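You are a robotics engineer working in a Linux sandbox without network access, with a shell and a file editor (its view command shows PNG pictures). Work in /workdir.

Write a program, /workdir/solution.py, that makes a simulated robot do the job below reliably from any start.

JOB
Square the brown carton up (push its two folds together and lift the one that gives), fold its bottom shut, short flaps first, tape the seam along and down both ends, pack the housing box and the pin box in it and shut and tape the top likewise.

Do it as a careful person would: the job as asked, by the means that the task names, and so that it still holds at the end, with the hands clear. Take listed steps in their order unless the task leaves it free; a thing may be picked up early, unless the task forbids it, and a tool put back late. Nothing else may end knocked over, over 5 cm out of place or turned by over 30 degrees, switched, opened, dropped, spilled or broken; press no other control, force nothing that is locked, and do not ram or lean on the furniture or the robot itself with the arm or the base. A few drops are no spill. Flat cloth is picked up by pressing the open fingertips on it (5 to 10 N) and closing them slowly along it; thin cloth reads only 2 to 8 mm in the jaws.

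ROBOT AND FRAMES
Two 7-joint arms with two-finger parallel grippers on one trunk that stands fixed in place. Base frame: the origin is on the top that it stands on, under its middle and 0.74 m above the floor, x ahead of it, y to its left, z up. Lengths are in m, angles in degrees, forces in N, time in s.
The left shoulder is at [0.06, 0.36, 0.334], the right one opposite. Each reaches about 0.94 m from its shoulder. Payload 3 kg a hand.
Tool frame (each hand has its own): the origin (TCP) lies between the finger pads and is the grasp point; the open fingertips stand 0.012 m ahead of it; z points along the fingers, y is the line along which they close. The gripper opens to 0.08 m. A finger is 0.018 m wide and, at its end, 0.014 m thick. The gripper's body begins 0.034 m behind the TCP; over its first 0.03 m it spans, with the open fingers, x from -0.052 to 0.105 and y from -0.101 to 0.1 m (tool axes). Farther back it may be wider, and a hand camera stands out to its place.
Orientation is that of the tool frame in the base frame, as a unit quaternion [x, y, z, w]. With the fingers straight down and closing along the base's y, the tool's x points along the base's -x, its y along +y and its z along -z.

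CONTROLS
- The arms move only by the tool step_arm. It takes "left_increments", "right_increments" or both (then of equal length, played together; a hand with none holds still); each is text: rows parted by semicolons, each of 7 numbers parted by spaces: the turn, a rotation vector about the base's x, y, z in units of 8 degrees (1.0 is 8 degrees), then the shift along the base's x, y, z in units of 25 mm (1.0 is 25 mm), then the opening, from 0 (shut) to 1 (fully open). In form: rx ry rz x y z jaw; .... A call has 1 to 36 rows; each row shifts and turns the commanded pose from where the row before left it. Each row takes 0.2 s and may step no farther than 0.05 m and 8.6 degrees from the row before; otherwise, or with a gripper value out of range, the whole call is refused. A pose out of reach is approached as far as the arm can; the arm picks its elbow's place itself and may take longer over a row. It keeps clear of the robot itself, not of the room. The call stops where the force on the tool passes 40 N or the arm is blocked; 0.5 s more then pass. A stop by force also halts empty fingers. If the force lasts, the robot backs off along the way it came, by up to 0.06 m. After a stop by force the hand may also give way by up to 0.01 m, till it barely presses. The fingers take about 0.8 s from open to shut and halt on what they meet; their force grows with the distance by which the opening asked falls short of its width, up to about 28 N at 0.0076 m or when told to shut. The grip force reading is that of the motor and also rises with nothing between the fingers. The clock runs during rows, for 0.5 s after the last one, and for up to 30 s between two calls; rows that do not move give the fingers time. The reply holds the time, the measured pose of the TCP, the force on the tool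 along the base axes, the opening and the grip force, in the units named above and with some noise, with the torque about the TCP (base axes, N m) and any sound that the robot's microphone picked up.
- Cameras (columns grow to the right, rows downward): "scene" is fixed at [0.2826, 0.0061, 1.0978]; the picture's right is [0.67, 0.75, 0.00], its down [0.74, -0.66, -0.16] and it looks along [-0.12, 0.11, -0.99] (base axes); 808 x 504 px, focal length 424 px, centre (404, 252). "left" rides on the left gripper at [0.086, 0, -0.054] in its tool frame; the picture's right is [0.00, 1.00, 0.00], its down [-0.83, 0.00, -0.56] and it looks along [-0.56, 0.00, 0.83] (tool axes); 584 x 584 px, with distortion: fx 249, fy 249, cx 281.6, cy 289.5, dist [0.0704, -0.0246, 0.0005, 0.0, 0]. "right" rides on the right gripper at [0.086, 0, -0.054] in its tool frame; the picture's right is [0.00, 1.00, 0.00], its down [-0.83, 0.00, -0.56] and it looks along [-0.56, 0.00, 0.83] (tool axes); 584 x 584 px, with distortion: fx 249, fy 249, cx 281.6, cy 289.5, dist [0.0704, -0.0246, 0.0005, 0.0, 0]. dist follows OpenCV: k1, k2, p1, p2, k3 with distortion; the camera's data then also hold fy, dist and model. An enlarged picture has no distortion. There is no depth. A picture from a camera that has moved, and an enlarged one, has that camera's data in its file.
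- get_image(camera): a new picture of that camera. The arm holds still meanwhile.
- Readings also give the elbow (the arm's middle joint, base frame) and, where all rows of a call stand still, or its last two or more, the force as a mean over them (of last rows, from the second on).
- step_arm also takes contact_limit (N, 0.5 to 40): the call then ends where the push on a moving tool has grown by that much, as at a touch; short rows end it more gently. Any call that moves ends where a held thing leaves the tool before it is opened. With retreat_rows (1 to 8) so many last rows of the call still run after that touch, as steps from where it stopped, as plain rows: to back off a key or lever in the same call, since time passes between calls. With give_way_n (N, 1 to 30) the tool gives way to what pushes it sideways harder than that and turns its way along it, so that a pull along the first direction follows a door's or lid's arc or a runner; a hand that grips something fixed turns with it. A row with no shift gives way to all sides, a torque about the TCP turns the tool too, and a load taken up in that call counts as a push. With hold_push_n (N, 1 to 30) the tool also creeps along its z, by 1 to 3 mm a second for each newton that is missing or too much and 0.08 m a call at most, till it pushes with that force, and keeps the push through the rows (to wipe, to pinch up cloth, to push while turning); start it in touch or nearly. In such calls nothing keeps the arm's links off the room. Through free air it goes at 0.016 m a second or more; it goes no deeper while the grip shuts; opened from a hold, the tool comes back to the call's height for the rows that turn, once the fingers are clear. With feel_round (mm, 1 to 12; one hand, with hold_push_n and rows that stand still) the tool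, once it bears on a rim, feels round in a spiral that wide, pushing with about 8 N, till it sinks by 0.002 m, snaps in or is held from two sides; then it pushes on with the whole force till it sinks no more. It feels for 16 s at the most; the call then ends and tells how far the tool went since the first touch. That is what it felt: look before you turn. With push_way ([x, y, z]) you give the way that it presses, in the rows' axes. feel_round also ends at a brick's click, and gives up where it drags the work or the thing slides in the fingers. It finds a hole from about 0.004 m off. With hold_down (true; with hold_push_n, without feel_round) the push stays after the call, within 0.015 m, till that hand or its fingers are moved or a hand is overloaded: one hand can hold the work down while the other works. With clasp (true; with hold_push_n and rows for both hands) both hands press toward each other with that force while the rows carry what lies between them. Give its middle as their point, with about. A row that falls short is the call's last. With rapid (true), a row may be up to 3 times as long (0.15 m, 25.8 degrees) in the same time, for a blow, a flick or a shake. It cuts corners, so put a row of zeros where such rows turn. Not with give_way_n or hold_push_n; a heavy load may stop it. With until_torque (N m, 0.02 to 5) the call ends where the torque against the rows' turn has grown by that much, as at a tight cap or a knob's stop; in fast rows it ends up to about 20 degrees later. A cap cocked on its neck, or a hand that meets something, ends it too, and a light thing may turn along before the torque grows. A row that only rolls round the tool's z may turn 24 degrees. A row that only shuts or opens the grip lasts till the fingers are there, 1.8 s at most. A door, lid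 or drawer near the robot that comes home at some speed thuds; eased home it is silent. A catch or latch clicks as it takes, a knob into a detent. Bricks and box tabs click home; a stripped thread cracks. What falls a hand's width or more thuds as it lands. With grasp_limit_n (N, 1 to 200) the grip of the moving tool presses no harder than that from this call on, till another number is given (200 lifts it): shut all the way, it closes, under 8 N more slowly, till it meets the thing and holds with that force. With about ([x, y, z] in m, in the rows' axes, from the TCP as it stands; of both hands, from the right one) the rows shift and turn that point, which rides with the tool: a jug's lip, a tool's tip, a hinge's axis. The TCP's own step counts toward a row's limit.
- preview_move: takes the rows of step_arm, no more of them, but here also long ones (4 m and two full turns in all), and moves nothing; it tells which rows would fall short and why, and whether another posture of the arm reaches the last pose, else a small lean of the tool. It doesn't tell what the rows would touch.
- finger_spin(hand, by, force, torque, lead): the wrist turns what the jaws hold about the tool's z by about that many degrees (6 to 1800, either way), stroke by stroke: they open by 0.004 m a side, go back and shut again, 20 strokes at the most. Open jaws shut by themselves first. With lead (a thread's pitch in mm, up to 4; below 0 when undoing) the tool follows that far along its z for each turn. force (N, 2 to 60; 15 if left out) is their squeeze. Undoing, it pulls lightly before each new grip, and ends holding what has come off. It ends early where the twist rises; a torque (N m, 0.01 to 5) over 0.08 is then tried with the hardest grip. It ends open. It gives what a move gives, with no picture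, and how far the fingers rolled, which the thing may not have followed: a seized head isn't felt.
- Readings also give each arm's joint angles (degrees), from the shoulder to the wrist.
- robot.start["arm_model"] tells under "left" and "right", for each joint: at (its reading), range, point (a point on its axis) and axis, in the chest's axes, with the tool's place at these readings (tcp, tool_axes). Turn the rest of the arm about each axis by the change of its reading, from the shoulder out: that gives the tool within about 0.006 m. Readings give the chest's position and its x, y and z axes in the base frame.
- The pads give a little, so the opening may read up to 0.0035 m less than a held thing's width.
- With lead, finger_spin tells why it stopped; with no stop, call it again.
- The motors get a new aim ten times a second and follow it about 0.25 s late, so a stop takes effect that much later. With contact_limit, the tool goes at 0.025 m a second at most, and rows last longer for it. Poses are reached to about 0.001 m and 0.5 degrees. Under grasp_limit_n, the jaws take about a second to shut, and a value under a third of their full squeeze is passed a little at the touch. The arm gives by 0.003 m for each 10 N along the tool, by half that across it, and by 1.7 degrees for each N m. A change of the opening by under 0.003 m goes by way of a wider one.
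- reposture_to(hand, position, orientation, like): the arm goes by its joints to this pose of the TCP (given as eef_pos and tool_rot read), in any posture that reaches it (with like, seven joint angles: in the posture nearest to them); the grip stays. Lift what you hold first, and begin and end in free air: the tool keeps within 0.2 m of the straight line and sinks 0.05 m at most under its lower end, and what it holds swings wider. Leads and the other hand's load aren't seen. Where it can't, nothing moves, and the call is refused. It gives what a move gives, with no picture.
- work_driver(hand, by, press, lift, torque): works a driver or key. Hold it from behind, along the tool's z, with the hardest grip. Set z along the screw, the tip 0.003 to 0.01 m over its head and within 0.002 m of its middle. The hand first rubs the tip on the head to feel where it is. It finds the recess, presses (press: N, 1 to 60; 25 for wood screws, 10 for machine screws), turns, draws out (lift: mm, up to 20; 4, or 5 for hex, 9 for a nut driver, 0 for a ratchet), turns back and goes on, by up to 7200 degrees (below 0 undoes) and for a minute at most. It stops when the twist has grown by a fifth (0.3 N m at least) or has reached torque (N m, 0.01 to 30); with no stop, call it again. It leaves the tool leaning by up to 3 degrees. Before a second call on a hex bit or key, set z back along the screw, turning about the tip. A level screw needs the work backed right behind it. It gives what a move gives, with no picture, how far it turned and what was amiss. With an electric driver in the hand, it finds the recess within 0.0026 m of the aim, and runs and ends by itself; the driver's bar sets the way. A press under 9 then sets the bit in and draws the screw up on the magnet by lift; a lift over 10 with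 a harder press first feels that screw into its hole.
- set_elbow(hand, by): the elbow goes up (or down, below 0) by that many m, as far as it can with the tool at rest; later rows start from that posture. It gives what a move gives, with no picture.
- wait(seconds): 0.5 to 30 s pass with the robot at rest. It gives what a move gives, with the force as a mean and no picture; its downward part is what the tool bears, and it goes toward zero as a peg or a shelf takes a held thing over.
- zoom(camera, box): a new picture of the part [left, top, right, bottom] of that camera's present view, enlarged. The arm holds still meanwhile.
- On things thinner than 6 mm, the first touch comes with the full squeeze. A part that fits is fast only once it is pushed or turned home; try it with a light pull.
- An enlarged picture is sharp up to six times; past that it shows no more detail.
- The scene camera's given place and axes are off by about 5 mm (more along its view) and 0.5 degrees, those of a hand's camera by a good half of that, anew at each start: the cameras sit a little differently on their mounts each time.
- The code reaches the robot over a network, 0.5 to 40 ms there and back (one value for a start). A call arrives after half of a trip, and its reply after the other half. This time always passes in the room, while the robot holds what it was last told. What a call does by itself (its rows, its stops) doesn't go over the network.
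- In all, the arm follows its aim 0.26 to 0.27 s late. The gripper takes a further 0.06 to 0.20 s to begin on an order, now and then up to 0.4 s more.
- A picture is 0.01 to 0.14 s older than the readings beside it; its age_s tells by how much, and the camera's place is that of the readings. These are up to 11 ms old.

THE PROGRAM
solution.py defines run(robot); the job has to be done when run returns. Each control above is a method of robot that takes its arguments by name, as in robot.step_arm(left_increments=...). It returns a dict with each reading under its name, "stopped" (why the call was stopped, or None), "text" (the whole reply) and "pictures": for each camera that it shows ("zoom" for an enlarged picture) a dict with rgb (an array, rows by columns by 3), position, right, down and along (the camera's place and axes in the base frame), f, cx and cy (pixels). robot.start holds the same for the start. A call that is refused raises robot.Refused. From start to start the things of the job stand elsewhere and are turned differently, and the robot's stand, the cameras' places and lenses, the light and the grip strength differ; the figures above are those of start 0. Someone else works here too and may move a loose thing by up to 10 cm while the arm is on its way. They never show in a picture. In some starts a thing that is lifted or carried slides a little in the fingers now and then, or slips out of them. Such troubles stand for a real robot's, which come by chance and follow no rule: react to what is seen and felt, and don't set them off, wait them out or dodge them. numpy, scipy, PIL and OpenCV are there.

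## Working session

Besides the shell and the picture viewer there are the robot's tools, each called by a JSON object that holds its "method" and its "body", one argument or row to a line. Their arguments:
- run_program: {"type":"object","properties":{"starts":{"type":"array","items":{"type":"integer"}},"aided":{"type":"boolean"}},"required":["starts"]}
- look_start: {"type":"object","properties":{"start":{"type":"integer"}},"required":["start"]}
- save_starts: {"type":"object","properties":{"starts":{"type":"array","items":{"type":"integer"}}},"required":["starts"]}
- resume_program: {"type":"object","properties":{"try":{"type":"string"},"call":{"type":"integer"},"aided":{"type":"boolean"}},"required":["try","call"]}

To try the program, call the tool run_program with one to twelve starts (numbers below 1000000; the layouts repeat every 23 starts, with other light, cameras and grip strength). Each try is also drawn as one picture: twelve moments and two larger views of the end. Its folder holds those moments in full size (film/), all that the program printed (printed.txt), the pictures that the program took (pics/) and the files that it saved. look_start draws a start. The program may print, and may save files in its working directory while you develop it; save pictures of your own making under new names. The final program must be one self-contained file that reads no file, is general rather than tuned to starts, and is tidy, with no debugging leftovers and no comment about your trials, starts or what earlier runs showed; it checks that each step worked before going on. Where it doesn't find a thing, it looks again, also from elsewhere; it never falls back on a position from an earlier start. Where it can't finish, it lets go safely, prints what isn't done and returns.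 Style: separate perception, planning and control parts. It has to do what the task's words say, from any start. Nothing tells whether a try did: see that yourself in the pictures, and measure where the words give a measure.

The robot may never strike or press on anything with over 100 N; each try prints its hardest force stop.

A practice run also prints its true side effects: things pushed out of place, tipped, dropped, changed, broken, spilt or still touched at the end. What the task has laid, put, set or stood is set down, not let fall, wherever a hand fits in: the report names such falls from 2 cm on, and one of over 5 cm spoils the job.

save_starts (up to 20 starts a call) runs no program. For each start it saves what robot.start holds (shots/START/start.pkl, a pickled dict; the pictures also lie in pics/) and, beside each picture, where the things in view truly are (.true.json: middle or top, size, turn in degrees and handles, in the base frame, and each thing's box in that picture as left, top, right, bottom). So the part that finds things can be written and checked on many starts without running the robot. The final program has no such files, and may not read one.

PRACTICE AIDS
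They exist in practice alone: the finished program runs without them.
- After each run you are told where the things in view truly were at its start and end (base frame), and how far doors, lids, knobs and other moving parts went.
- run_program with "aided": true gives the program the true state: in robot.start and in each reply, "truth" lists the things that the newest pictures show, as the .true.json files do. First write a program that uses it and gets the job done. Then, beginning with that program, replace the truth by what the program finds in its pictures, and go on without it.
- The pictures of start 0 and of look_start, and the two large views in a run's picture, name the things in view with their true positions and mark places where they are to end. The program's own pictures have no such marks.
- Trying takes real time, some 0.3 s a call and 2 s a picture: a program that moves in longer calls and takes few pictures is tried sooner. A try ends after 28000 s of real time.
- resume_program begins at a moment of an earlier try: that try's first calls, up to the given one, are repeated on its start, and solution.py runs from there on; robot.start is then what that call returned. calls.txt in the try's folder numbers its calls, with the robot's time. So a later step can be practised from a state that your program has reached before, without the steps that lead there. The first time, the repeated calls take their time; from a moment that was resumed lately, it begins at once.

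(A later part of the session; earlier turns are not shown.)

```bash
cd /workdir; cat src/e_ways.py
```

```text
# ======================================================================================
# Planning: the ways of the tool
# ======================================================================================

OFF_CENTRE = 0.026                       # the hand with its camera is centred this far from the tool
HOVER = 0.016                            # from this height on, a held thing is lowered by feel
CREASE_JAWS = 0.07
TAIL = 0.047                             # the tape runs this far down the ends
LAST_SLOPE = 141                         # of the gun on the last wall: its blade just clears that


def hand_down(place, camera_side):
    return pose(place, axes(-Z, camera_side))


def raised(tool, height):
    return moved(tool, Z * height)


def box_ways(frame, size, goal, height, narrow=False):
    """Ways to take a box by its long sides and set it on a goal: look, grip, lift, bring, lower, leave.

    Where it is `narrow`, it is the hand with its camera that is centred on the goal. Deep down
    there, the box is set on one edge, so that the wrist stays over the flaps.
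    """
    ways, grip = [], hand_down((0.04 - size[0] / 2, 0, size[2] - 0.006), X)
    tilts = (8, -8) if narrow and goal[2, 3] < 0.02 else (0,)
    for flip, goal_flip, tilt in itertools.product((0, 180), (0, 180), tilts):
        pick, tilted = frame @ flat_pose(0, 0, flip) @ grip, pose(Z * size[1] / 2 * sin(abs(tilt)), turn(X, tilt))
        put = goal @ tilted @ flat_pose(0, 0, goal_flip) @ (hand_down((-OFF_CENTRE, 0, grip[2, 3]), X) if narrow else grip)
        over = raised(put, height - goal[2, 3])
        ways.append([raised(pick, 0.14), pick, raised(pick, height), over, put, raised(over, 0.03)])
    return ways


def drag_way(press, frames, lift=0.07):
    """The tool comes down on a thing at `press` (in the thing's frame) and takes it through the frames."""
    tools = [frame @ press for frame in frames]
    return [raised(tools[0], lift), *tools, raised(tools[-1], lift)]


def slide_ways(frame, size, goal):
    """Shut fingertips on a box slide it to a goal. The wrist leans forward, away from the post and the arms' feet."""
    spots = [frame[:2, 3] + frame[:2, 0] * size[0] * part for part in (0, 0.3, -0.3)]
    return [drag_way(press_pose(*spot, size[2], yaw, lean, turn(Z, toward) @ X), [pose(), pose(goal[:3, 3] - frame[:3, 3])])
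            for spot, yaw, lean, toward in itertools.product(spots, range(0, 360, 90), (20, 36), (0, 45, -45))]


def align_ways(arm, side, frames):
    """One of two shut hands on the flat carton. They take it through the frames and don't turn themselves."""
    spots = [carry_points(frame, vec(0.04, arm * 0.15 - side * 0.03, 0))[:2] for frame in frames]
    return [drag_way(press_pose(0, 0, 3 * BOARD, yaw), [pose((*spot, 0)) for spot in spots]) for yaw in (90, 270)]


def slid(opening):
    """The tube is slid toward the middle of the table while its far fold rises."""
    return Y * 0.06 * np.clip((opening - 30) / 50, 0, 1)


def stop_pose(opening, squeeze):
    """The hand that backs the near fold, in the frame of a tube whose far fold is on the left.

    It draws back as the wall beside it rises, till its body bears on that wall.
    """
    height = 0.014 + 0.03 * np.clip((opening - 55) / 30, 0, 1)
    back = FINGER_HALF_WIDTH
    if opening > 30:
        back = max(back, 0.052 + (BOARD - (height + 0.03) * cos(opening)) / sin(opening))
    return hand_down(vec(0.02, -LENGTH / 2 - back + squeeze, height) + slid(opening), -Y)


def lift_pose(opening, squeeze):
    """The shut hand that lifts the far fold, in the same frame. It swings round as the fold rises."""
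    lean, swing = 33, 80 * np.clip((opening - 15) / 65, 0, 1)
    to_wrist = X * cos(swing) - Y * sin(swing)
    rotation = axes(-to_wrist * sin(lean) - Z * cos(lean), -to_wrist)
    y, z = tube_section(opening)[2] + (BOARD * sin(opening) - squeeze - 0.002 * cos(opening), 0.002)
    beside = 0.012 * cos(swing) + FINGER_HALF_WIDTH / cos(lean) * sin(swing)
    place = vec(0.046 - 0.014 * cos(swing) + 0.016 * sin(swing), y + beside, max(z, 0.0136))
    return pose(place - rotation[:, 2] * 0.004 + slid(opening), rotation)


def clasp_pose(arm, centre, roll, lean, lean_to=0, gap=0.0):
    """Shut fingertips on an end wall, opposite `centre` (a pose).

    The wrist leans off the wall's normal, forward (`lean_to` 0) or upward (90). At roll 0
    the camera is on top, and a positive roll brings the carton's front end up.
    """
    toward = vec(cos(lean_to), 0, sin(lean_to))
    rotation = turn(np.cross(toward, Y), lean) @ axes(Y, Z) @ turn(Z, -roll)
    normal = rotation[1]
    corner = (FINGER_HALF_WIDTH * abs(normal[0]) + FINGER_THICKNESS * abs(normal[1])) / normal[2]
    place = -Y * (LENGTH / 2 + BOARD + gap) - rotation[:, 2] * (FINGER_TIP + corner)
    return centre @ mirrored(pose(place, rotation), -arm)


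def on_flap(radius, bend):
    """A point of a flap's outer face, in its hinge's frame."""
    return turn(X, -bend) @ vec(0, -BOARD, radius)


def edge_ways(carton, flap, bends):
    """The shut fingertips ride on the flap's free edge and lead it round its hinge.

    The hand fits between the upright long flaps only lengthwise and beside their middle.
    """
    hinge = carton.frame @ carton.hinge(flap)
    if flap in SHORT_FLAPS:
        hands = [hand_down(-camera * OFF_CENTRE - Y * 0.005, camera) for camera in (X, -X)]
    else:
        hands = [hand_down(X * along - Y * 0.003, -Y) for along in (0, 0.04, -0.04)]
    lag = Y * 0.004 / 90 * (flap in LONG_FLAPS)
    return [[hinge @ moved(hand, on_flap(FLAP, bend) + Z * FINGER_TIP - lag * bend) for bend in bends] for hand in hands]


def crease_ways(carton, flap):
    """One open finger takes a sprung short flap down inside, while the other passes outside."""
    hinge = carton.frame @ carton.hinge(flap)
    points = [on_flap(0.062, bend) - Y * (CREASE_JAWS / 2 + FINGER_THICKNESS) for bend in range(40, 91, 10)]
    points += [on_flap(0.048, bend) - Y * CREASE_JAWS / 2 for bend in (102, 114, 126, 138)]
    return [[hinge @ hand_down(point - camera * OFF_CENTRE + Z * FINGER_TIP, camera) for point in points]
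            for camera in (X, -X)]


def press_pose(x, y, top, yaw, lean=0, lean_to=Y):
    """Fingertips on a thing's top, the camera `yaw` from +y, the wrist leaning toward `lean_to`."""
    rotation = turn(np.cross(Z, lean_to), lean) @ turn(Z, yaw) @ axes(-Z, Y)
    corner = np.abs(rotation[2, :2]) @ (FINGER_HALF_WIDTH, FINGER_THICKNESS)
    return pose(vec(x, y, top + corner) - rotation[:, 2] * FINGER_TIP, rotation)


def hold_spots():
    """Distance from the seam and height over the top of a spot near a long flap's edge, as that is shut."""
    spots = [on_flap(0.072, bend) for bend in np.linspace(SPRUNG, 90, 10)]
    return [(WIDTH / 2 - spot[1], spot[2] - BOARD) for spot in spots]


def hold_ways(carton):
    """Open fingers astride the seam take a spot of each long flap down. The spots lie `stagger` before and behind y.

    With its camera underneath (0), the hand can't lean as far as with the camera on top.
    """
    ways = []
    hands = [(0, 0, 0), (0, 0, 180), (0.007, 15, 0), (0.007, 15, 180), (0.007, 25, 0), (0.016, 25, 0), (0.016, 30, 180)]
    for (stagger, lean, camera), y in itertools.product(hands, (-0.025, -0.05, -0.075)):
        skews = [(np.degrees(np.arctan2(stagger, aside)), height) for aside, height in hold_spots()]
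        way = [carton.frame @ press_pose(0, y, carton.top + height, skew + camera, lean, turn(Z, skew) @ Y) for skew, height in skews]
        ways.append([raised(way[-1], 0.09), raised(way[0], 0.02), *way])
    return ways


def backstop_ways(carton):
    """Open fingers come down from high up on the taped end of the carton, behind the gun."""
    presses = [carton.frame @ press_pose(x, y, carton.top, yaw, lean, -X) for x, y in ((-0.04, 0.04), (-0.015, 0.07))
               for yaw, lean in ((0, 0), (180, 0), (90, 20), (270, 20), (270, 30))]
    return [[moved(press, start), press] for press in presses for start in ((0, 0, 0.2), (-0.035, 0, 0.2), (0, -0.05, 0.2))]


def gun_grip(twist=0):
    """The tool in the gun's frame, next to the roll. The camera's mount lies on the handle, so the gun cannot tip.

    A hard push can still `twist` the handle between the fingers.
    """
    return pose((-0.034, -0.015, -0.009), turn(Z, twist) @ axes(turn(Y, -13) @ -Z, -X))


def gun_way(frame):
    """Down to the lying gun's handle."""
    pick = raised(frame, GUN_HALF_THICKNESS) @ gun_grip()
    return [raised(pick, 0.052), pick]


def gun_pose(y, z, slope):
    """The upright gun in the carton's frame: its roller at (y, z), its handle `slope` up from +y."""
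    rotation = axes(X, -Y * cos(slope) - Z * sin(slope))
    return pose(vec(0, y, z) - rotation @ ROLLER, rotation)


def tape_legs(carton, grip, last_slope=LAST_SLOPE):
    """The tool's way for each leg of a run of tape, from the +y end to the -y end."""
    def leg(*stations):
        stations = np.array(stations, float) + (0, carton.top, 0)
        fine = [stations[0]]
        for start, end in zip(stations, stations[1:]):
            fine += list(np.linspace(start, end, int(abs(end[2] - start[2]) / 3) + 2)[1:])
        return [carton.frame @ gun_pose(*station) @ grip for station in fine]

    edge, r = LENGTH / 2 + BOARD, ROLLER_RADIUS
    wall = edge + r
    stiffer = (0, 0.0022, 0.003, 0.0022, 0)      # the wrist gives less while the roller is right under it
    return {"near": leg((wall + 0.02, -TAIL, 47), (wall + 0.008, -TAIL, 47)),
            "up": leg((wall, -TAIL, 47), (wall, -0.02, 47), (wall, 0, 54)),
            "over": leg((wall, 0, 54), (wall, r, 57), (edge + 0.004, r + 0.006, 60), (edge - 0.003, r + 0.006, 62)),
            "lock": leg((edge - 0.003, r, 62), (edge - 0.03, r, 66)),
            "along": leg(*np.linspace((edge - 0.03, r, 66), (0.02 - edge, r, 136), 5) + np.outer(stiffer, Y)),
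            "end": leg((0.02 - edge, r, 136), (0.007 - edge, r, 137)),
            "round": leg((0.007 - edge, r, 137), (-edge, r + 0.005, 138), (-wall, r, 140), (-wall - 0.004, -0.01, LAST_SLOPE)),
            "down": leg((-wall, -0.01, last_slope), (-wall, -TAIL, last_slope)),
            "cut": leg((-wall, -TAIL, last_slope), (-wall, -TAIL, last_slope - 8), (-wall - 0.004, -TAIL, last_slope - 16)),
            "away": leg((-wall - 0.004, -TAIL, last_slope - 16), (-wall - 0.025, -TAIL + 0.01, last_slope - 16))}


def gun_load(grip):
    return np.c_[carry_points(np.linalg.inv(grip), GUN_SPHERES[:, :3]), GUN_SPHERES[:, 3]]


@dataclass
class TapePlan:
    gun: Option
    holder: Option
    backstop: Option

    @property
    def score(self):
        scores = [min(option.score, 1) for option in (self.gun, self.holder, self.backstop)]
        return min(scores) + 0.05 * np.mean(scores)


def plan_taping(room, arm, carton, grip):
    """Postures for the gun's arm, and for the other one as it holds the carton at each end, or None."""
    legs = tape_legs(carton, grip)
    room = Room({**room.joints, -arm: REST}, {arm: gun_load(grip), -arm: NO_LOAD},
                {**room.blocks, CARTON: [Block.around(*board) for board in carton.shut.boards()]})
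    way = sum(legs.values(), [])
    counts = np.cumsum([len(subdivide(leg, *FINE)) - 1 for leg in legs.values()])
    locked, at_end = (counts[list(legs).index(name)] for name in ("lock", "along"))

    guns = [gun for gun in options(room, arm, way, (CARTON,), spacing=4) if gun.score > 0]
    if not guns:
        return None
    holders, backstops = ([option for way in ways for option in options(room, -arm, way, (CARTON,)) if option.score > 0]
                          for ways in (hold_ways(carton), backstop_ways(carton)))

    def beside(helpers, gun_path):
        def scores(joints):
            return np.minimum(room.with_arm(arm, gun_path[::-6]).clearance(-arm, joints, (CARTON,)) / 0.03, 1)

        at_work = np.minimum(scores(np.array([helper.path[-1] for helper in helpers])), [helper.score for helper in helpers])
        return max((replace(helpers[i], score=min(at_work[i], scores(np.linspace(*helpers[i].path[[0, -1]], 8)).min()))
                    for i in np.argsort(-at_work, kind="stable")[:40]), key=lambda helper: helper.score)

    plans = [TapePlan(gun, beside(holders, gun.path[:locked + 3]), beside(backstops, gun.path[at_end:]))
             for gun in guns[:8] if holders and backstops]
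    return max(plans, key=lambda plan: plan.score, default=None)
```

```bash
cd /workdir; cat src/g_bench.py
```

```text
# ======================================================================================
# The job: keeping track of the things
# ======================================================================================

GUN_EXTENT = cuboid((-0.154, -0.063, 0), (0.154, 0.063, 2 * GUN_HALF_THICKNESS))
FLAT_EXTENT = cuboid((-OPEN_END, -(LENGTH + WIDTH) / 2, 0), (OPEN_END, (LENGTH + WIDTH) / 2, 3 * BOARD))


class Bench:
    """Knows where the things are, and looks for them."""

    def __init__(self, rig):
        self.rig, self.room = rig, rig.room
        self.frames = {}                 # of the boxes, the gun and the flat carton
        self.sizes = dict(BOX_SIZE)      # as each box lies
        self.side = None                 # of the fold that gives; the tape gun lies there too
        self.tube, self.opening = None, 0.0
        self.carton = None

    def put(self, name, frame):
        extent = {GUN: GUN_EXTENT, CARTON: FLAT_EXTENT}[name] if name not in self.sizes else box_shape(self.sizes[name])[0]
        self.frames[name] = frame
        self.room.blocks[name] = [Block.around(frame, extent)]

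    def put_tube(self, frame, opening):
        self.tube, self.opening = frame, opening
        self.room.blocks[CARTON] = [Block.around(frame, tube_shape(opening, self.side)[0])]

    def put_carton(self, carton):
        self.carton = carton
        self.room.blocks[CARTON] = [Block.around(*board) for board in carton.boards()]

    def view_from(self, arm, tools):
        self.rig.begin(arm, [[tool] for tool in tools])
        return self.rig.view(arm)

    def view_over(self, arm, place, height, every=45):
        sides = [turn(Z, yaw) @ X for yaw in range(0, 360, every)]
        return self.view_from(arm, [hand_down(vec(*place[:2], height) + 0.02 * side, side) for side in sides])

    def overviews(self, arm):
        """A view ahead, and one over the arm's own side of the table."""
        return [self.view_from(arm, [hand_down((0.32, arm * 0.13, 0.52), -X)]),
                self.view_from(arm, [hand_down((0.27, arm * 0.36, 0.48), X)])]

    # ---- what lies on the table

    def pick_out(self, name, views, floor=0.0):
        """Notes where a thing is if one of the views shows it well, and tells whether one does."""
        def best(find, *details):
            return max((find(view, *details) for view in views), key=lambda m: m.agreement * m.visible)

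        if name in self.sizes:
            lies = [best(find_box, BOX_COLOUR[name], BOX_SIZE[name][order], floor) for order in ([0, 1, 2], [0, 2, 1], [1, 2, 0])]
            match = max(lies, key=lambda m: m.agreement * min(m.visible, 0.6) + 0.08 * (m.size[2] == self.sizes[name][2]))
        else:
            match = best(find_gun if name == GUN else find_flat_carton)
        if not match.good(0.6):
            return False
        if name in self.sizes:
            self.sizes[name] = match.size
        self.put(name, raised(flat_pose(*match.values), floor))
        return True

    def search(self, name):
        """Looks for a thing from place after place."""
        self.rig.rest(LEFT, RIGHT)
        if self.pick_out(name, [self.rig.view()]):
            return
        for arm in ARM_NAME:
            for place in ((0.2, 0), (0.25, arm * 0.3), (0.2, arm * 0.6), (0, arm * 0.6), (0.45, arm * 0.3)):
                if self.pick_out(name, [self.view_over(arm, place, 0.47)]):
                    return
            self.rig.rest(arm)
        raise Trouble(f"the {name} is nowhere to be seen")

    def survey(self):
        views = [view for arm in ARM_NAME for view in self.overviews(arm)]
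        if leaflet := find_leaflet(views[::2]):
            frame, first, last = leaflet
            self.room.blocks["leaflet"] = [Block.around(frame, cuboid((-0.008, first, 0), (0.05, last, LEAFLET_HEIGHT)))]
        for name in (*BOX_SIZE, GUN, CARTON):
            if not self.pick_out(name, views):
                self.search(name)
        self.side = LEFT if sum(giving_side(view, self.frames[CARTON]) for view in views) > 0 else RIGHT

    def true_camera(self, arm):
        """Looks at a box with the hand turned one way and the opposite way. The box lies half way between."""
        name = min(BOX_SIZE, key=lambda name: np.linalg.norm(self.frames[name][:2, 3] - (0.25, 0)))
        self.rig.rest(-arm)
        for _ in range(3):
            box, seen = self.frames[name][:3, 3], []
            places = [box + part * (vec(0.3, 0, 0) - box) for part in (0.3, 0.6)]
            ways = [[hand_down(place + Z * 0.3, turn(Z, yaw + by) @ (place - box)) for by in (-90, 0, 90)][::order]
                    for place in places for yaw in (0, 180) for order in (1, -1)]
            for part in np.array_split(self.rig.begin(arm, ways), [1]):
                self.rig.go({arm: part}, swing=8, rest=3)
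                view = self.rig.view(arm)
                if not self.pick_out(name, [view]):
                    self.search(name)
                    break
                seen.append(self.frames[name][:3, 3])
            if len(seen) == 2 and np.linalg.norm(seen[1] - seen[0]) < 0.035:
                self.rig.corrections[arm] = camera_correction(view, seen[1], np.mean(seen, 0))
                return
        raise Trouble(f"the {name} is not seen twice in one place")

    def look_at(self, arm, name):
        if not self.pick_out(name, [self.view_over(arm, self.frames[name][:2, 3] + (0.03, 0), 0.36)]):
            self.search(name)
        return self.frames[name]

    def find_boxes(self, arm, place):
        self.rig.rest(-arm)
        view = self.view_over(arm, place, 0.45)
        for name in BOX_SIZE:
            if not self.pick_out(name, [view]):
                self.search(name)

    def approach(self, arm, name, ways_for, touch):
        """Brings a hand over a thing, looks at it from there, and returns the way for where it is.

        There is no way (None) if it is not where it was thought to be.
        """
        self.rig.begin(arm, ways_for(self.frames[name]), touch)
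        view = self.rig.view(arm)
        for neighbour in set(BOX_SIZE) - {name}:
            if self.frames[neighbour][2, 3] < BOARD / 2:
                self.pick_out(neighbour, [view])
        if not self.pick_out(name, [view], self.frames[name][2, 3]):
            hidden = steps_between(self.frames[name], self.look_at(arm, name), 0.01, 10) == 1
            return self.rig.begin(arm, ways_for(self.frames[name]), touch) if hidden else None
        here = self.rig.tool(arm)
        return self.rig.onward(arm, [way for way in ways_for(self.frames[name]) if steps_between(here, way[0], 0.025, 12) == 1], touch)

    # ---- the carton

    def find_tube(self):
        """Looks at the carton on its long wall, and tells how far it is open."""
        arm, middle = -self.side, carry_points(self.tube, tube_shape(self.opening, self.side)[0].mean(0))
        for height in (0.39, 0.5):
            tools = [hand_down((x, middle[1] + y, height), X) for x in (0.37, 0.39) for y in (0, arm * 0.04)]
            match = fit_tube(self.view_from(arm, tools), self.tube, self.side, self.opening)
            if match.good():
                self.put_tube(flat_pose(*match.values[:3]), match.values[3])
                return self.opening
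        raise Trouble("the carton is not to be seen")

    def find_carton(self, doubts=(), arm=None):
        """Looks at the standing carton from above, and returns the view. Long flaps in doubt are not viewed edge on."""
        arm, every = arm or -self.side, 180 if set(doubts) & set(LONG_FLAPS) else 45
        self.rig.rest(-arm)
        for above in (0.17, 0.28):
            view = self.view_over(arm, (self.carton.x, self.carton.y), self.carton.middle + OPEN_END + above, every)
            carton, match = fit_carton(view, self.carton, doubts)
            if match.good():
                self.put_carton(carton)
                return view
        raise Trouble("the carton is not to be seen")

    def packed(self, name, floor):
        """Whether a box lies in the carton's middle, clear of where the short flaps swing."""
        view, carton = self.find_carton(), self.carton
        match = find_box(view, BOX_COLOUR[name], self.sizes[name], floor)
        frame = raised(flat_pose(*match.values), floor)
        corners = carry_points(np.linalg.inv(carton.frame) @ frame, box_shape(self.sizes[name])[0])
        reach = np.abs(corners).max(0)
        if match.good(0.5, 0.4) and reach[0] < WIDTH / 2 + 0.015 and reach[1] < LENGTH / 2:
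            self.put(name, frame)
            return reach[1] < LENGTH / 2 - FLAP + 0.008
        return False

    def taped(self):
        """Whether tape lies along the whole seam and down both ends."""
        if not seam_taped(self.find_carton(), self.carton):
            return False
        for end in (self.side, -self.side):
            self.rig.rest(end)
            tools = [self.carton.frame @ hand_down((x, end * 0.15, self.carton.top + 0.08), turn(Z, yaw) @ Y * end)
                     for x in (0, 0.04) for yaw in (0, 25, -25)]
            if not end_taped(self.view_from(-end, tools), self.carton, end):
                return False
        return True
```

```bash
cd /workdir; sed -n 1,300p src/h_job.py
```

```text
# ======================================================================================
# The job: its steps
# ======================================================================================

WORK_X = 0.2                             # the carton is worked on here, between the arms and clear of the post
ASIDE = {"housing box": (0.25, 0.268), "pin box": (0.265, 0.367)}      # on the side away from the gun
TAPING_PLACES = ((0.2, 0.05, 2), (0.19, 0.05, -2.5), (0.18, 0.024, -2.2))     # x, y toward the gun's side, and yaw
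OVERBEND = 136                           # the walls keep square once they have been this far
PINCH = 0.011                            # the jaws' aim as they crease a short flap
HOLD = 11                                # N with which the free hand holds the carton for the tape
TEAR = 0.17                              # tape that is drawn out this far parts


class Job:
    """Each step begins from what the bench knows, so it can be taken up again after a trouble."""

    def __init__(self, robot):
        self.rig = Rig(robot)
        self.room, self.bench = self.rig.room, Bench(self.rig)
        self.gun_home = None             # where the gun belongs, while it is away from there
        self.gun_room = 0.4              # the least score of a grip at which the gun is not slid to a better place
        self.stack = {}                  # the heights of the boxes in the carton

    @property
    def side(self):
        return self.bench.side

    @property
    def carton(self):
        return self.bench.carton

    def steps(self):
        return [("look the table over", self.survey),
                ("set the boxes aside", self.park_boxes),
                ("square the carton up", self.square_up),
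                ("stand it bottom up", self.stand_up),
                ("fold the bottom's short flaps", self.fold_short_flaps),
                ("fold the bottom's long flaps", self.fold_long_flaps),
                ("tape the bottom", self.tape),
                ("turn the carton upright", self.turn_upright),
                ("pack the boxes", self.pack_boxes),
                ("fold the top's short flaps", self.fold_short_flaps),
                ("fold the top's long flaps", self.fold_long_flaps),
                ("tape the top", self.tape)]

    def do(self):
        steps = self.steps()
        while steps and self.attempt(*steps[0]):
            del steps[0]
        with suppress(Trouble):
            self.rig.rest(LEFT, RIGHT)
        print("Not done: " + "; ".join(name for name, _ in steps) + "." if steps else "The carton is packed and taped.")

    def attempt(self, name, step):
        for _ in range(8):
            try:
                step()
                return True
            except Trouble as trouble:
                print(f"While trying to {name}: {trouble}.")
                self.let_go()
        return False

    def let_go(self):
        """Opens the hands a little and lifts them clear. The tape gun is put back first."""
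        rig = self.rig
        if self.holds_gun():
            with suppress(Trouble):
                self.break_off()
        free = [-self.side] if self.holds_gun() else list(ARM_NAME)
        for arm in free:
            self.room.loads[arm] = NO_LOAD
            with suppress(Trouble):
                if rig.opening(arm) > 0.004:
                    rig.set_jaws({arm: min(max(rig.opening(arm) + 0.012, 0.06), JAW_SPAN)})
                if rig.tool(arm)[2, 3] < 0.3:
                    rig.shift(arm, Z * min(0.32 - rig.tool(arm)[2, 3], 0.18), stride=0.01, exact=False)
        for arm in free:
            with suppress(Trouble):
                rig.rest(arm)

    def survey(self):
        self.rig.go({arm: [raised(self.rig.tool(arm), max(0.48 - self.rig.tool(arm)[2, 3], 0))] for arm in ARM_NAME},
                    stride=0.04, exact=False)
        self.rig.rest(LEFT, RIGHT)
        self.bench.survey()
        for arm in (-self.side, self.side):
            if arm not in self.rig.corrections:
                self.bench.true_camera(arm)

    def drag(self, arm, way, force=6, reach=0.02):
        """Follows a drag way with the fingertips pressed on the thing."""
        rig = self.rig
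        if rig.go({arm: [way[0], raised(way[1], 0.012)]}, stride=0.01, contact_limit=10) or not rig.feel(arm, -Z * reach):
            raise Trouble("the fingertips did not find what they were to drag")
        rig.bear(arm, -Z, force)
        rig.bear(arm, -Z, force, way[1:-1], rest=1, stride=0.01, swing=2.5)
        rig.shift(arm, way[-1][:3, 3] - way[-2][:3, 3])

    # ---- the boxes

    def aside(self, name):
        return mirrored(flat_pose(*ASIDE[name], 0), -self.side)

    def astray(self, name):
        return np.linalg.norm(difference(self.bench.frames[name], self.aside(name))[0])

    def park_boxes(self):
        for name in sorted(BOX_SIZE, key=lambda name: -self.bench.frames[name][0, 3]):
            if self.astray(name) > 0.01:
                self.carry_box(name, self.aside(name), 0.045)

    def keep_boxes_aside(self):
        """Makes sure of the room beside the carton before the hands work low down there."""
        self.bench.find_boxes(-self.side, np.mean([self.aside(name)[:2, 3] for name in BOX_SIZE], 0))
        for name in [*BOX_SIZE] * 2:
            if self.astray(name) > 0.025:
                self.slide_box(name, self.aside(name))
        self.rig.rest(self.side)

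    def pack_boxes(self):
        bench = self.bench
        for name in sorted(set(BOX_SIZE) - set(self.stack), key=lambda name: bench.sizes[name][2]):
            floor = BOARD + sum(self.stack.values())
            for _ in range(3):
                if bench.packed(name, floor):
                    break
                self.rig.rest(-self.side)
                self.carry_box(name, raised(self.carton.frame, floor), self.carton.middle + OPEN_END + 0.015, narrow=True)
            else:
                raise Trouble(f"the {name} does not lie in the carton's middle")
            self.stack[name] = bench.sizes[name][2]

    def reach_box(self, name, goal, height, narrow):
        """Brings the hand over a box and returns the way to carry it. Where the hand has no room, room is made first."""
        bench, arm, touch = self.bench, self.side, (name, "table") + (CARTON, *self.stack) * narrow

        def grip_ways(frame):
            return box_ways(frame, bench.sizes[name], goal, height, narrow)

        for _ in range(5):
            if best_score(self.room, arm, grip_ways(bench.frames[name]), touch) > 0.08:
                self.rig.set_jaws({arm: JAW_SPAN - 0.004})
                if way := bench.approach(arm, name, grip_ways, touch):
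                    return way
            elif narrow:
                box = max(set(BOX_SIZE) - set(self.stack), key=self.astray)
                self.slide_box(box, self.aside(box))
            else:
                self.slide_box(name, flat_pose(WORK_X, np.clip(bench.frames[name][1, 3], -0.15, 0.15), 0))
        raise Trouble(f"the {name} is out of reach")

    def slide_box(self, name, place):
        def ways(frame):
            return slide_ways(frame, bench.sizes[name], place)

        bench, arm, touch = self.bench, self.side, (name, "table")
        self.rig.rest(-arm)
        if best_score(self.room, arm, ways(bench.frames[name]), touch) > 0 and (way := bench.approach(arm, name, ways, touch)):
            self.rig.set_jaws({arm: 0})
            self.drag(arm, way)
            bench.put(name, moved(bench.frames[name], way[-2][:3, 3] - way[1][:3, 3]))

    def carry_box(self, name, goal, height, narrow=False):
        rig, arm = self.rig, self.side
        above, pick, lifted, over, put, away = self.reach_box(name, goal, height, narrow)
        width = self.bench.sizes[name][1]
        rig.go({arm: [above, raised(pick, 0.055)]})
        if rig.go({arm: [pick]}, stride=0.005, contact_limit=6):
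            raise Trouble(f"a finger met something beside the {name}")
        rig.set_jaws({arm: 0}, rest=6)
        if abs(rig.opening(arm) + 0.002 - width) > 0.005:
            raise Trouble(f"the fingers missed the {name}")
        try:
            self.set_down(arm, [lifted, over, raised(put, HOVER)])
        except Blocked:
            self.set_down(arm, [raised(rig.tool(arm), lifted[2, 3] - rig.tool(arm)[2, 3]), lifted, raised(pick, HOVER)])
            raise
        rig.set_jaws({arm: width + 0.01})
        self.bench.put(name, goal)
        rig.go({arm: [raised(put, 0.03), away]}, stride=0.012)

    def set_down(self, arm, way):
        """Takes what the hand holds along a way, and lowers it at the end till it stands."""
        self.rig.go({arm: way}, stride=0.015)
        if not self.rig.feel(arm, -Z * (HOVER + 0.012)):
            raise Blocked("a held thing found no ground")

    # ---- squaring up

    def square_up(self):
        self.keep_boxes_aside()
        if self.bench.tube is None or self.bench.find_tube() < 25:
            self.draw_flat_carton()
        if self.bench.opening < 78:
            self.raise_walls(self.bench.opening)
            self.rig.rest(self.side)
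            self.bench.find_tube()
        if abs(self.bench.opening - 90) > 12:
            raise Trouble("the carton does not stay square")

    def draw_flat_carton(self):
        side, arm, bench = self.side, -self.side, self.bench
        goal, to_tube = flat_pose(WORK_X + 0.005, side * (WIDTH / 2 - 0.055), 0), pose(-Y * side * WIDTH / 2)
        frame = bench.look_at(arm, CARTON) if bench.tube is None else bench.tube @ np.linalg.inv(to_tube)
        for tries in range(5):
            if steps_between(frame, goal, 0.008 + 0.002 * tries, 2 + tries / 2) == 1:
                return bench.put_tube(frame @ to_tube, 2)
            if steps_between(frame, goal, 0.045, 35) == 1:
                self.align_flat_carton([frame, goal])
            else:
                frames = [frame, flat_pose(WORK_X, 0.6 * frame[1, 3] + 0.4 * goal[1, 3], 0), goal]
                presses = [press_pose(x, -side * y, 3 * BOARD, yaw)
                           for x in (0, 0.05) for y in (0.05, 0.11) for yaw in range(0, 360, 90)]
                way = self.rig.begin(arm, [drag_way(press, frames) for press in presses], (CARTON, "table"))
                self.rig.set_jaws({arm: JAW_SPAN})
                self.drag(arm, way)
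            bench.put(CARTON, goal)
            frame = bench.look_at(arm, CARTON)
        raise Trouble("the flat carton does not come to the middle")

    def align_flat_carton(self, frames):
        """One hand can draw the flat carton along, but it takes two to turn it."""
        rig = self.rig
        ways = rig.begin_both({arm: align_ways(arm, self.side, frames) for arm in ARM_NAME}, (CARTON, "table"))
        rig.set_jaws(dict.fromkeys(ARM_NAME, 0))
        rig.go({arm: [raised(way[1], 0.012)] for arm, way in ways.items()}, stride=0.01, contact_limit=10)
        if not all(rig.feel(arm, -Z * 0.024, force=5) for arm in ARM_NAME):
            raise Trouble("the fingertips did not find the flat carton")
        rig.play({arm: [raised(way[1], 0.002), *way[1:]] for arm, way in ways.items()}, stride=0.006)
        rig.rest(self.side)

    def raise_walls(self, first):
        """Pushes the two folds together and lifts the one that gives, from an opening to past square."""
        rig, side = self.rig, self.side
        tube = moved(self.bench.tube, -side * slid(first))

        def ways(*stations):
            return {arm: [tube @ mirrored(hand(*station), side) for station in stations]
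                    for arm, hand in ((-side, stop_pose), (side, lift_pose))}

        openings = [first] + [opening for opening in (5, 10, 20, *range(30, 70, 5), 70, 80, 93) if opening > first]
        plan = ways((first, -0.015), *((opening, 0) for opening in openings))
        plan[side] += ways((110, 0), (OVERBEND, 0))[side]
        rig.begin_both({arm: [[raised(way[0], 0.05), *way]] for arm, way in plan.items()}, (CARTON, "table"))
        rig.set_jaws({-side: 0.06, side: 0})
        if rig.go({arm: way[:1] for arm, way in plan.items()}, stride=0.005, contact_limit=8):
            raise Trouble("a hand came down on the carton")
        squeeze, needed = 0.002, 21 if first < 25 else 2
        rig.go(ways((first, squeeze)), stride=0.004, rest=3)
        while (force := side * rig.force(side)[1]) < needed:
            if squeeze > 0.016:
                raise Trouble("the hands found no carton between them")
            step = np.clip((needed + 3 - force) / 5000, 0.0005, 0.003)
            rig.play(ways((first, squeeze), (first, squeeze + step)), rest=3)
            squeeze += step
        eased = np.diff(np.interp(openings, (5, 10, 20, 30, 40, 50), (0, 0.0005, 0.002, 0.004, 0.004, 0.002)))
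        for start, end, ease in zip(openings, openings[1:], eased):
            step = np.clip((8 - force) / 2500, -0.002, 0.002) * (start >= 30) - ease
            rig.play(ways((start, squeeze), (end, squeeze + step)), stride=0.005, rest=3)
            squeeze, force = squeeze + step, side * rig.force(side)[1]
            if end == 30 and force > 25:
                raise Trouble("the fold does not give")
        self.bench.put_tube(moved(tube, side * slid(90)), 90)
        rig.bear(side, rig.tool(side)[:3, 2], 20, rest=14, hold_down=True)      # till the hand's body lies on the upper wall
        if rig.tool(side)[2, 3] < WIDTH - 0.02:
            raise Trouble("the fold slipped off the fingertips")
        rig.go({-side: [moved(rig.tool(-side), -side * Y * 0.01), moved(rig.tool(-side), -side * Y * 0.035 + Z * 0.02)]}, stride=0.005)
        rig.rest(-side)
        arc = ways(*((opening, 0) for opening in np.linspace(93, OVERBEND, 7)))[side]
        rig.bear(side, -Z, 20, arc[:3], rest=1, stride=0.005)
        rig.bear(side, -Z, 12, arc[2:], rest=45, stride=0.005)
        rig.play({side: [arc[-1], *(raised(tool, 0.008) for tool in arc[::-1]), raised(arc[0], 0.05)]}, stride=0.004)

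    # ---- turning it over

    def clasp(self, stations):
        """Takes the carton between the fingertips through stations (centre, roll, lean, lean_to)."""
        rig = self.rig

        def off(arm, station):
            return raised(clasp_pose(arm, *station, gap=0.016), 0.012)

        ways = {arm: [clasp_pose(arm, *station) for station in stations] for arm in ARM_NAME}
        self.keep_boxes_aside()
        rig.set_jaws(dict.fromkeys(ARM_NAME, 0))
        rig.begin_both({arm: [[off(arm, stations[0]), *way, off(arm, stations[-1])]] for arm, way in ways.items()}, (CARTON,))
        closing = {arm: [clasp_pose(arm, *stations[0], gap=gap) for gap in (0.008, 0.002)] for arm in ARM_NAME}
        if all(rig.go(closing, stride=0.004, contact_limit=15) for _ in range(2)):      # a swinging elbow can feign one touch
            raise Trouble("a hand met something beside the carton")
        rig.go({arm: [] for arm in ARM_NAME}, rest=10, clasp=True, hold_push_n=10)
        span = [left[1, 3] - right[1, 3] for left, right in ((rig.tool(LEFT), rig.tool(RIGHT)), (ways[LEFT][0], ways[RIGHT][0]))]
        if abs(span[0] - span[1]) > 0.012:
            raise Trouble("the hands found no carton between them")
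        rig.play(ways, stride=0.01, clasp=True, hold_push_n=10)
        rig.go({arm: [moved(rig.tool(arm), arm * Y * 0.008), moved(rig.tool(arm), arm * Y * 0.018 + Z * 0.012)]
                for arm in ARM_NAME}, stride=0.004)

    def stand_up(self):
        if not self.carton:
```

```bash
cd /workdir; sed -n 301,620p src/h_job.py
```

```text
            start, air, end = raised(self.bench.tube, WIDTH / 2 + BOARD), pose((0.235, 0, 0.19)), pose((WORK_X, 0, OPEN_END))
            roll = 97 * self.side
            try:
                self.clasp([(start, 0, 26, 8), (raised(start, 0.03), 0, 26, 8)]
                           + [(air, part, 26, 8) for part in np.linspace(0, roll, 11)]
                           + [(raised(end, 0.02), roll, 26, 8), (end, roll, 26, 8)])
            except Trouble:
                self.let_go()
                self.bench.find_tube()
                raise
            self.bench.put_carton(Carton(WORK_X, 0, 0, OPEN_END))
        self.bench.find_carton()

    def shift_carton(self, goal, slack=1):
        """Slides the standing carton to a place, with light fingertips on its long flaps. These give, so the hand turns too far."""
        rig, arm = self.rig, -self.side
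        for tries in range(6):
            carton, near = self.carton, slack + tries / 3
            if steps_between(carton.frame, goal, 0.004 * near, 1.5 * near) == 1:
                return
            above = 0.045 * cos(carton.bends["+x"]) / sin(carton.bends["+x"])
            presses = [press_pose(0, 0, carton.top + above, yaw) for yaw in (0, 180)]
            frames = [carton.frame, goal @ flat_pose(0, 0, np.clip(2 * (yaw_of(goal) - carton.yaw), -5 - tries, 5 + tries)), goal]
            way = rig.begin(arm, [drag_way(press, frames) for press in presses], (CARTON,))
            rig.set_jaws({arm: JAW_SPAN})
            self.drag(arm, way, force=5, reach=0.02 + above)
            self.bench.put_carton(replace(carton, x=goal[0, 3], y=goal[1, 3], yaw=yaw_of(goal)))
            self.bench.find_carton()
        raise Trouble("the carton does not come to its place")

    def turn_upright(self):
        below = 0.019
        if self.carton.middle > UPRIGHT_MIDDLE:
            self.bench.find_carton()
            self.shift_carton(flat_pose(WORK_X, 0, 0))
            start, air = raised(self.carton.frame, self.carton.middle - below), pose((0.235, 0, 0.18))
            end = pose((WORK_X, 0, SHUT_END + 0.0015 + below))
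            self.clasp([(start, 176, 27, 9), (raised(start, 0.025), 176, 27, 9)]
                       + [(air, roll, 27, 9) for roll in np.linspace(176, -18, 21)]
                       + [(raised(end, 0.03), -18, 27, 20), (end, -18, 27, 20)])
            self.bench.put_carton(Carton(WORK_X, 0, 0, UPRIGHT_MIDDLE))
        self.bench.find_carton()

    # ---- the flaps

    def fold_short_flaps(self):
        """Each is folded by the arm from the other side, which has more room there."""
        for arm in (-self.side, self.side):
            flap = "+y" if arm == RIGHT else "-y"
            if self.carton.bends[flap] < 80:
                self.bench.find_carton([flap], arm)
                if self.carton.bends[flap] < FOLDED:
                    self.fold_flap(arm, flap)
                self.crease_flap(arm, flap)

    def fold_long_flaps(self):
        self.fold_short_flaps()
        self.bench.find_carton(LONG_FLAPS)
        for flap in LONG_FLAPS:
            if self.carton.bends[flap] < FOLDED:
                self.fold_flap(-self.side, flap)

    def fold_flap(self, arm, flap):
        """Leads a flap down to level by its edge. It springs half way back."""
        rig, bends = self.rig, np.linspace(self.carton.bends[flap], 90, 19)
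        ways = [[raised(way[0], 0.03), *way] for way in edge_ways(self.carton, flap, bends)]
        _, first, *arc = rig.begin(arm, ways, (CARTON,))
        rig.set_jaws({arm: 0})
        rig.go({arm: [raised(first, 0.006)]}, stride=0.01)
        if not rig.feel(arm, -Z * 0.013, force=2, stride=0.001):
            raise Trouble("the fingertips missed a flap's edge")
        presses = np.interp(bends, (10, 30, 50), (0.003, 0.0018, 0.0008))      # a steep flap follows only by friction
        pressed, *arc = [raised(tool, rig.tool(arm)[2, 3] - first[2, 3] - press) for tool, press in zip([first, *arc], presses)]
        rig.go({arm: [pressed]}, stride=0.002)
        if rig.play({arm: [pressed, *arc]}, stride=0.004, rest=3, contact_limit=25):
            if flap in LONG_FLAPS:
                self.bench.put_carton(replace(self.carton, bends={**self.carton.bends, **dict.fromkeys(SHORT_FLAPS, 75)}))
            raise Trouble("a flap is in the way of another")
        rig.go({arm: [*arc[:6:-2], raised(arc[7], 0.05)]}, stride=0.008)
        self.bench.put_carton(replace(self.carton, bends={**self.carton.bends, flap: SPRUNG}))
        self.bench.find_carton([flap], arm)
        if self.carton.bends[flap] < FOLDED:
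            raise Trouble("a flap did not follow the fingertips")

    def crease_flap(self, arm, flap):
        """Pinches a short flap against its wall, so that it stays down by itself."""
        rig = self.rig
        way = rig.begin(arm, [[raised(way[0], 0.04), *way] for way in crease_ways(self.carton, flap)], (CARTON,))
        rig.set_jaws({arm: CREASE_JAWS})
        if rig.go({arm: way}, stride=0.005, contact_limit=20):
            raise Trouble("a finger met the carton's rim")
        spring = rig.force(arm)[2]
        for jaws, rest in ((0.05, 3), (0.03, 3), (PINCH, 4), (PINCH, 8), (0.03, 2), (0.05, 2), (CREASE_JAWS, 2)):
            with suppress(Slipped):      # the flap glides along the finger that bends it
                rig.set_jaws({arm: jaws}, rest)
            spring = max(spring, rig.force(arm)[2])
        rig.go({arm: [way[-3], way[-5], raised(way[-5], 0.1)]}, stride=0.008)
        if spring < 1.3:
            raise Trouble("a short flap escaped the pinch")
        self.bench.put_carton(replace(self.carton, bends={**self.carton.bends, flap: CREASED}))

    # ---- the tape

    def tape(self):
        if self.gun_home is not None:
            self.take_gun()
            self.return_gun()
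        self.bench.find_carton(LONG_FLAPS)
        least = min(self.carton.bends[flap] for flap in LONG_FLAPS)
        if least > 80 and self.bench.taped():
            return
        if least < FOLDED:
            self.fold_long_flaps()
        plan = self.bring_to_tape()
        self.hold_shut(plan.holder)
        self.take_gun()
        self.run_tape(plan)
        self.return_gun()
        if not self.bench.taped():
            raise Trouble("the tape does not lie along the seam and down both ends")

    def bring_to_tape(self):
        """Slides the carton to where the arms have most room to tape it, and returns the plan for that."""
        def rating(place):
            plans = [plan_taping(self.room, self.side, replace(place, yaw=place.yaw + by), gun_grip()) for by in (-1.2, 1.2)]
            return min(plan.score if plan else -1 for plan in plans)

        self.rig.rest(self.side)
        goal = max((replace(self.carton, x=x, y=y * self.side, yaw=yaw, shear=0) for x, y, yaw in TAPING_PLACES), key=rating)
        for slack in (1, 0.4):
            self.shift_carton(goal.frame, slack)
            plan = plan_taping(self.room, self.side, self.carton, gun_grip())
            if plan and plan.score > 0:
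                return plan
        raise Trouble("the arms have no room to tape")

    def hold_shut(self, option):
        """The free hand shuts the long flaps and keeps them so. Its fingers close as the flaps' edges near each other."""
        rig, arm = self.rig, -self.side
        _, above, *way = option.way
        rig.travel(arm, option.path[0])
        rig.set_jaws({arm: JAW_SPAN})
        rig.go({arm: [above]}, stride=0.01)
        for tool, (aside, _) in zip(way, hold_spots()):
            rig.jaws[arm] = min(2 * aside / abs(tool[:3, 1] @ self.carton.frame[:3, 0]), JAW_SPAN)
            with suppress(Slipped):
                rig.go({arm: [raised(tool, 0.002)]}, stride=0.003, rest=0, contact_limit=30)
        rig.bear(arm, -Z, HOLD, rest=16, hold_down=True)
        if not -0.008 < rig.tool(arm)[2, 3] - way[-1][2, 3] < 0.003:
            raise Trouble("the long flaps do not shut")

    def back_up(self, way):
        """The free hand presses on the shut carton, so that the gun cannot take that along."""
        rig, arm = self.rig, -self.side
        rig.set_jaws({arm: 0.05})
        rig.go({arm: [raised(way[-1], 0.015)]}, stride=0.01)
        if not rig.feel(arm, -Z * 0.025):
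            raise Trouble("the fingertips did not find the carton")
        rig.bear(arm, -Z, HOLD, rest=12, hold_down=True)

    def release(self, way):
        self.rig.go({-self.side: [raised(way[-1], 0.012), way[0]]}, stride=0.008, exact=False)
        self.rig.rest(-self.side)

    def run_tape(self, plan):
        """Rolls the gun up one end, along the seam and down the other end, and tips it to cut."""
        rig, arm = self.rig, self.side
        legs, along = tape_legs(self.carton, gun_grip()), self.carton.frame[:3, 1]
        push = np.interp(rig.grip(arm), (20, 34), (6, 8.5))      # in a weak grip, a full push twists the gun

        def roll(leg, direction, settle=12, **manner):
            rig.bear(arm, direction, push, rest=settle)
            rig.bear(arm, direction, push, legs[leg], **{"rest": 1, "stride": 0.003, "swing": 2, **manner})

        @contextmanager
        def unrolling(rips):
            before = len(rig.sounds)
            yield
            if len(rig.sounds) < before + rips or "snap" in rig.sounds[before:]:
                raise Trouble("the tape does not come off the roll as it should")

        rig.travel(arm, plan.gun.path[0])
        rig.go({arm: legs["near"]}, stride=0.005)
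        with unrolling(2):
            self.meet_wall(-along)
            roll("up", -along)
        with unrolling(1):
            rig.play({arm: legs["over"]}, stride=0.003)
            roll("lock", -Z)
        self.bench.put_carton(self.carton.shut)
        self.release(plan.holder.way)
        with unrolling(6):
            roll("along", -Z, stride=0.004)
        rig.travel(-arm, plan.backstop.path[0])
        self.back_up(plan.backstop.way)
        roll("end", -Z)
        rig.play({arm: legs["round"]}, stride=0.003)
        legs = self.tack()
        roll("down", along, settle=2, stride=0.002)
        roll("cut", along, rest=6, swing=1.5)
        if self.tape_runs():
            raise Trouble("the tape was not cut")
        rig.play({arm: legs["away"]}, stride=0.005)
        with suppress(Blocked):
            self.release(plan.backstop.way)

    def tack(self):
        """Presses the roller on the last wall till the tape takes, and returns the legs that lead on from there.

        A weak grip lets the gun twist before that. The hand makes up for it as far as its arm has room.
        """
        rig, arm, along = self.rig, self.side, self.carton.frame[:3, 1]
        spare = next((twist for twist in range(15, 4, -1)
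                      if rig.onward(arm, [tape_legs(self.carton, gun_grip(twist + 1))["down"]], (CARTON,))), 4)
        runs = [tape_legs(self.carton, gun_grip(twist), LAST_SLOPE - max(twist - spare, 0)) for twist in range(19)]
        heard, taken = len(rig.sounds), 0
        self.meet_wall(along)
        for before, legs in zip(runs, runs[1:]):
            rig.play({arm: [before["down"][0], legs["down"][0]]}, rest=2)
            taken += "rip" in rig.sounds[heard:]
            if taken > 3 or -rig.force(arm) @ along > 5.5:
                break
        return legs

    def meet_wall(self, direction):
        if not self.rig.feel(self.side, direction * 0.025):
            raise Trouble("the roller found no wall")

    def tape_runs(self):
        """Whether tape joins the gun to the carton: it rips as it comes off the roll, and snaps as it parts."""
        return self.rig.sounds[-1:] == ["rip"]

    def break_off(self):
        """Draws the gun away till its tape parts, while the free hand holds the carton, and puts it back."""
        rig, arm, carton = self.rig, self.side, self.carton
        roller = carry_points(np.linalg.inv(carton.frame) @ rig.tool(arm) @ np.linalg.inv(gun_grip()), ROLLER)
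        outward = np.sign(roller[1]) * Y
        if np.all(np.abs(roller) < (WIDTH / 2, LENGTH / 2 + 0.05, carton.top + 0.04)):
            rig.shift(arm, outward * 0.012 + Z * 0.012, stride=0.004, exact=False)
        if self.tape_runs():
            with suppress(Trouble):
                if rig.tool(-arm)[2, 3] > carton.top + 0.04:
                    self.back_up(rig.begin(-arm, backstop_ways(carton) + hold_ways(carton), (CARTON,)))
                rig.bear(-arm, -Z, HOLD, hold_down=True)
            pulls = [[moved(rig.tool(arm), TEAR * pull / np.linalg.norm(pull))] for pull in (Z + X, Z, Z + outward, Z + X + outward)]
            rig.go({arm: rig.onward(arm, pulls, (CARTON,)) or pulls[0]}, stride=0.005, exact=False)
        if rig.tool(-arm)[2, 3] < carton.top + 0.06:
            rig.shift(-arm, Z * 0.07, stride=0.006, exact=False)
        rig.rest(-arm)
        self.return_gun()

    def holds_gun(self):
        return self.gun_home is not None and GUN not in self.room.blocks and 0.012 < self.rig.opening(self.side) < 0.045

    def free_gun(self):
        """Looks at the gun, and slides it a little if it lies too near the arm's foot to be gripped."""
        def score(frame):
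            return best_score(self.room, arm, [gun_way(frame)], touch)

        rig, arm, touch = self.rig, self.side, (GUN, "table")
        for _ in range(3):
            frame = self.bench.look_at(arm, GUN)
            if score(frame) > self.gun_room:
                return frame
            self.gun_room, outward = 0.12, np.r_[frame[:2, 3] - (SHOULDER[0], -arm * SHOULDER[1]), 0]
            spots = {by: moved(frame, outward / np.linalg.norm(outward) * by) for by in (0.015, 0.022, 0.029, 0.04, 0.06, 0.09)}
            spot = next((spot for by, spot in spots.items() if score(spot) > (0.6 if by < 0.025 else 0.3)), None)
            if spot is None:
                continue
            presses = [press_pose(*ROLL[:2], 2 * GUN_HALF_THICKNESS, yaw, lean, X) for yaw in (0, 90, 180) for lean in (15, 35)]
            way = rig.begin(arm, [drag_way(press, [frame, spot], 0.03) for press in presses], touch)
            rig.set_jaws({arm: 0})
            self.drag(arm, way, force=8)
            self.bench.put(GUN, spot)
        raise Trouble("the tape gun is out of reach")

    def take_gun(self):
        if self.holds_gun():
            return
        rig, arm, frame = self.rig, self.side, self.free_gun()
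        above, pick = rig.begin(arm, [gun_way(frame)], (GUN, "table"))
        rig.jaws[arm] = 0.06
        rig.go({arm: [above]}, rest=4)
        if rig.go({arm: [raised(pick, 0.005)]}, stride=0.005, contact_limit=6):
            raise Trouble("a finger met something beside the tape gun's handle")
        if not rig.feel(arm, -Z * 0.013, force=3, stride=0.001):
            raise Trouble("the hand did not come down on the tape gun's handle")
        rig.set_jaws({arm: 0}, rest=8)
        if not 0.017 < rig.opening(arm) < 0.025:
            raise Trouble("the fingers missed the tape gun's handle")
        if self.gun_home is None:
            self.gun_home = frame
        self.room.blocks.pop(GUN)
        self.room.loads[arm] = gun_load(gun_grip())
        rig.go({arm: [above]}, stride=0.01, exact=False)

    def return_gun(self):
        rig, arm = self.rig, self.side
        _, home = rig.begin(arm, [gun_way(self.gun_home)], ("table",))
        self.set_down(arm, [raised(home, HOVER)])
        rig.set_jaws({arm: 0.06}, rest=6)
        self.room.loads[arm] = NO_LOAD
        self.bench.put(GUN, self.gun_home)
        self.gun_home = None
        rig.shift(arm, Z * 0.05)
        rig.rest(arm)


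def run(robot):
    Job(robot).do()
```

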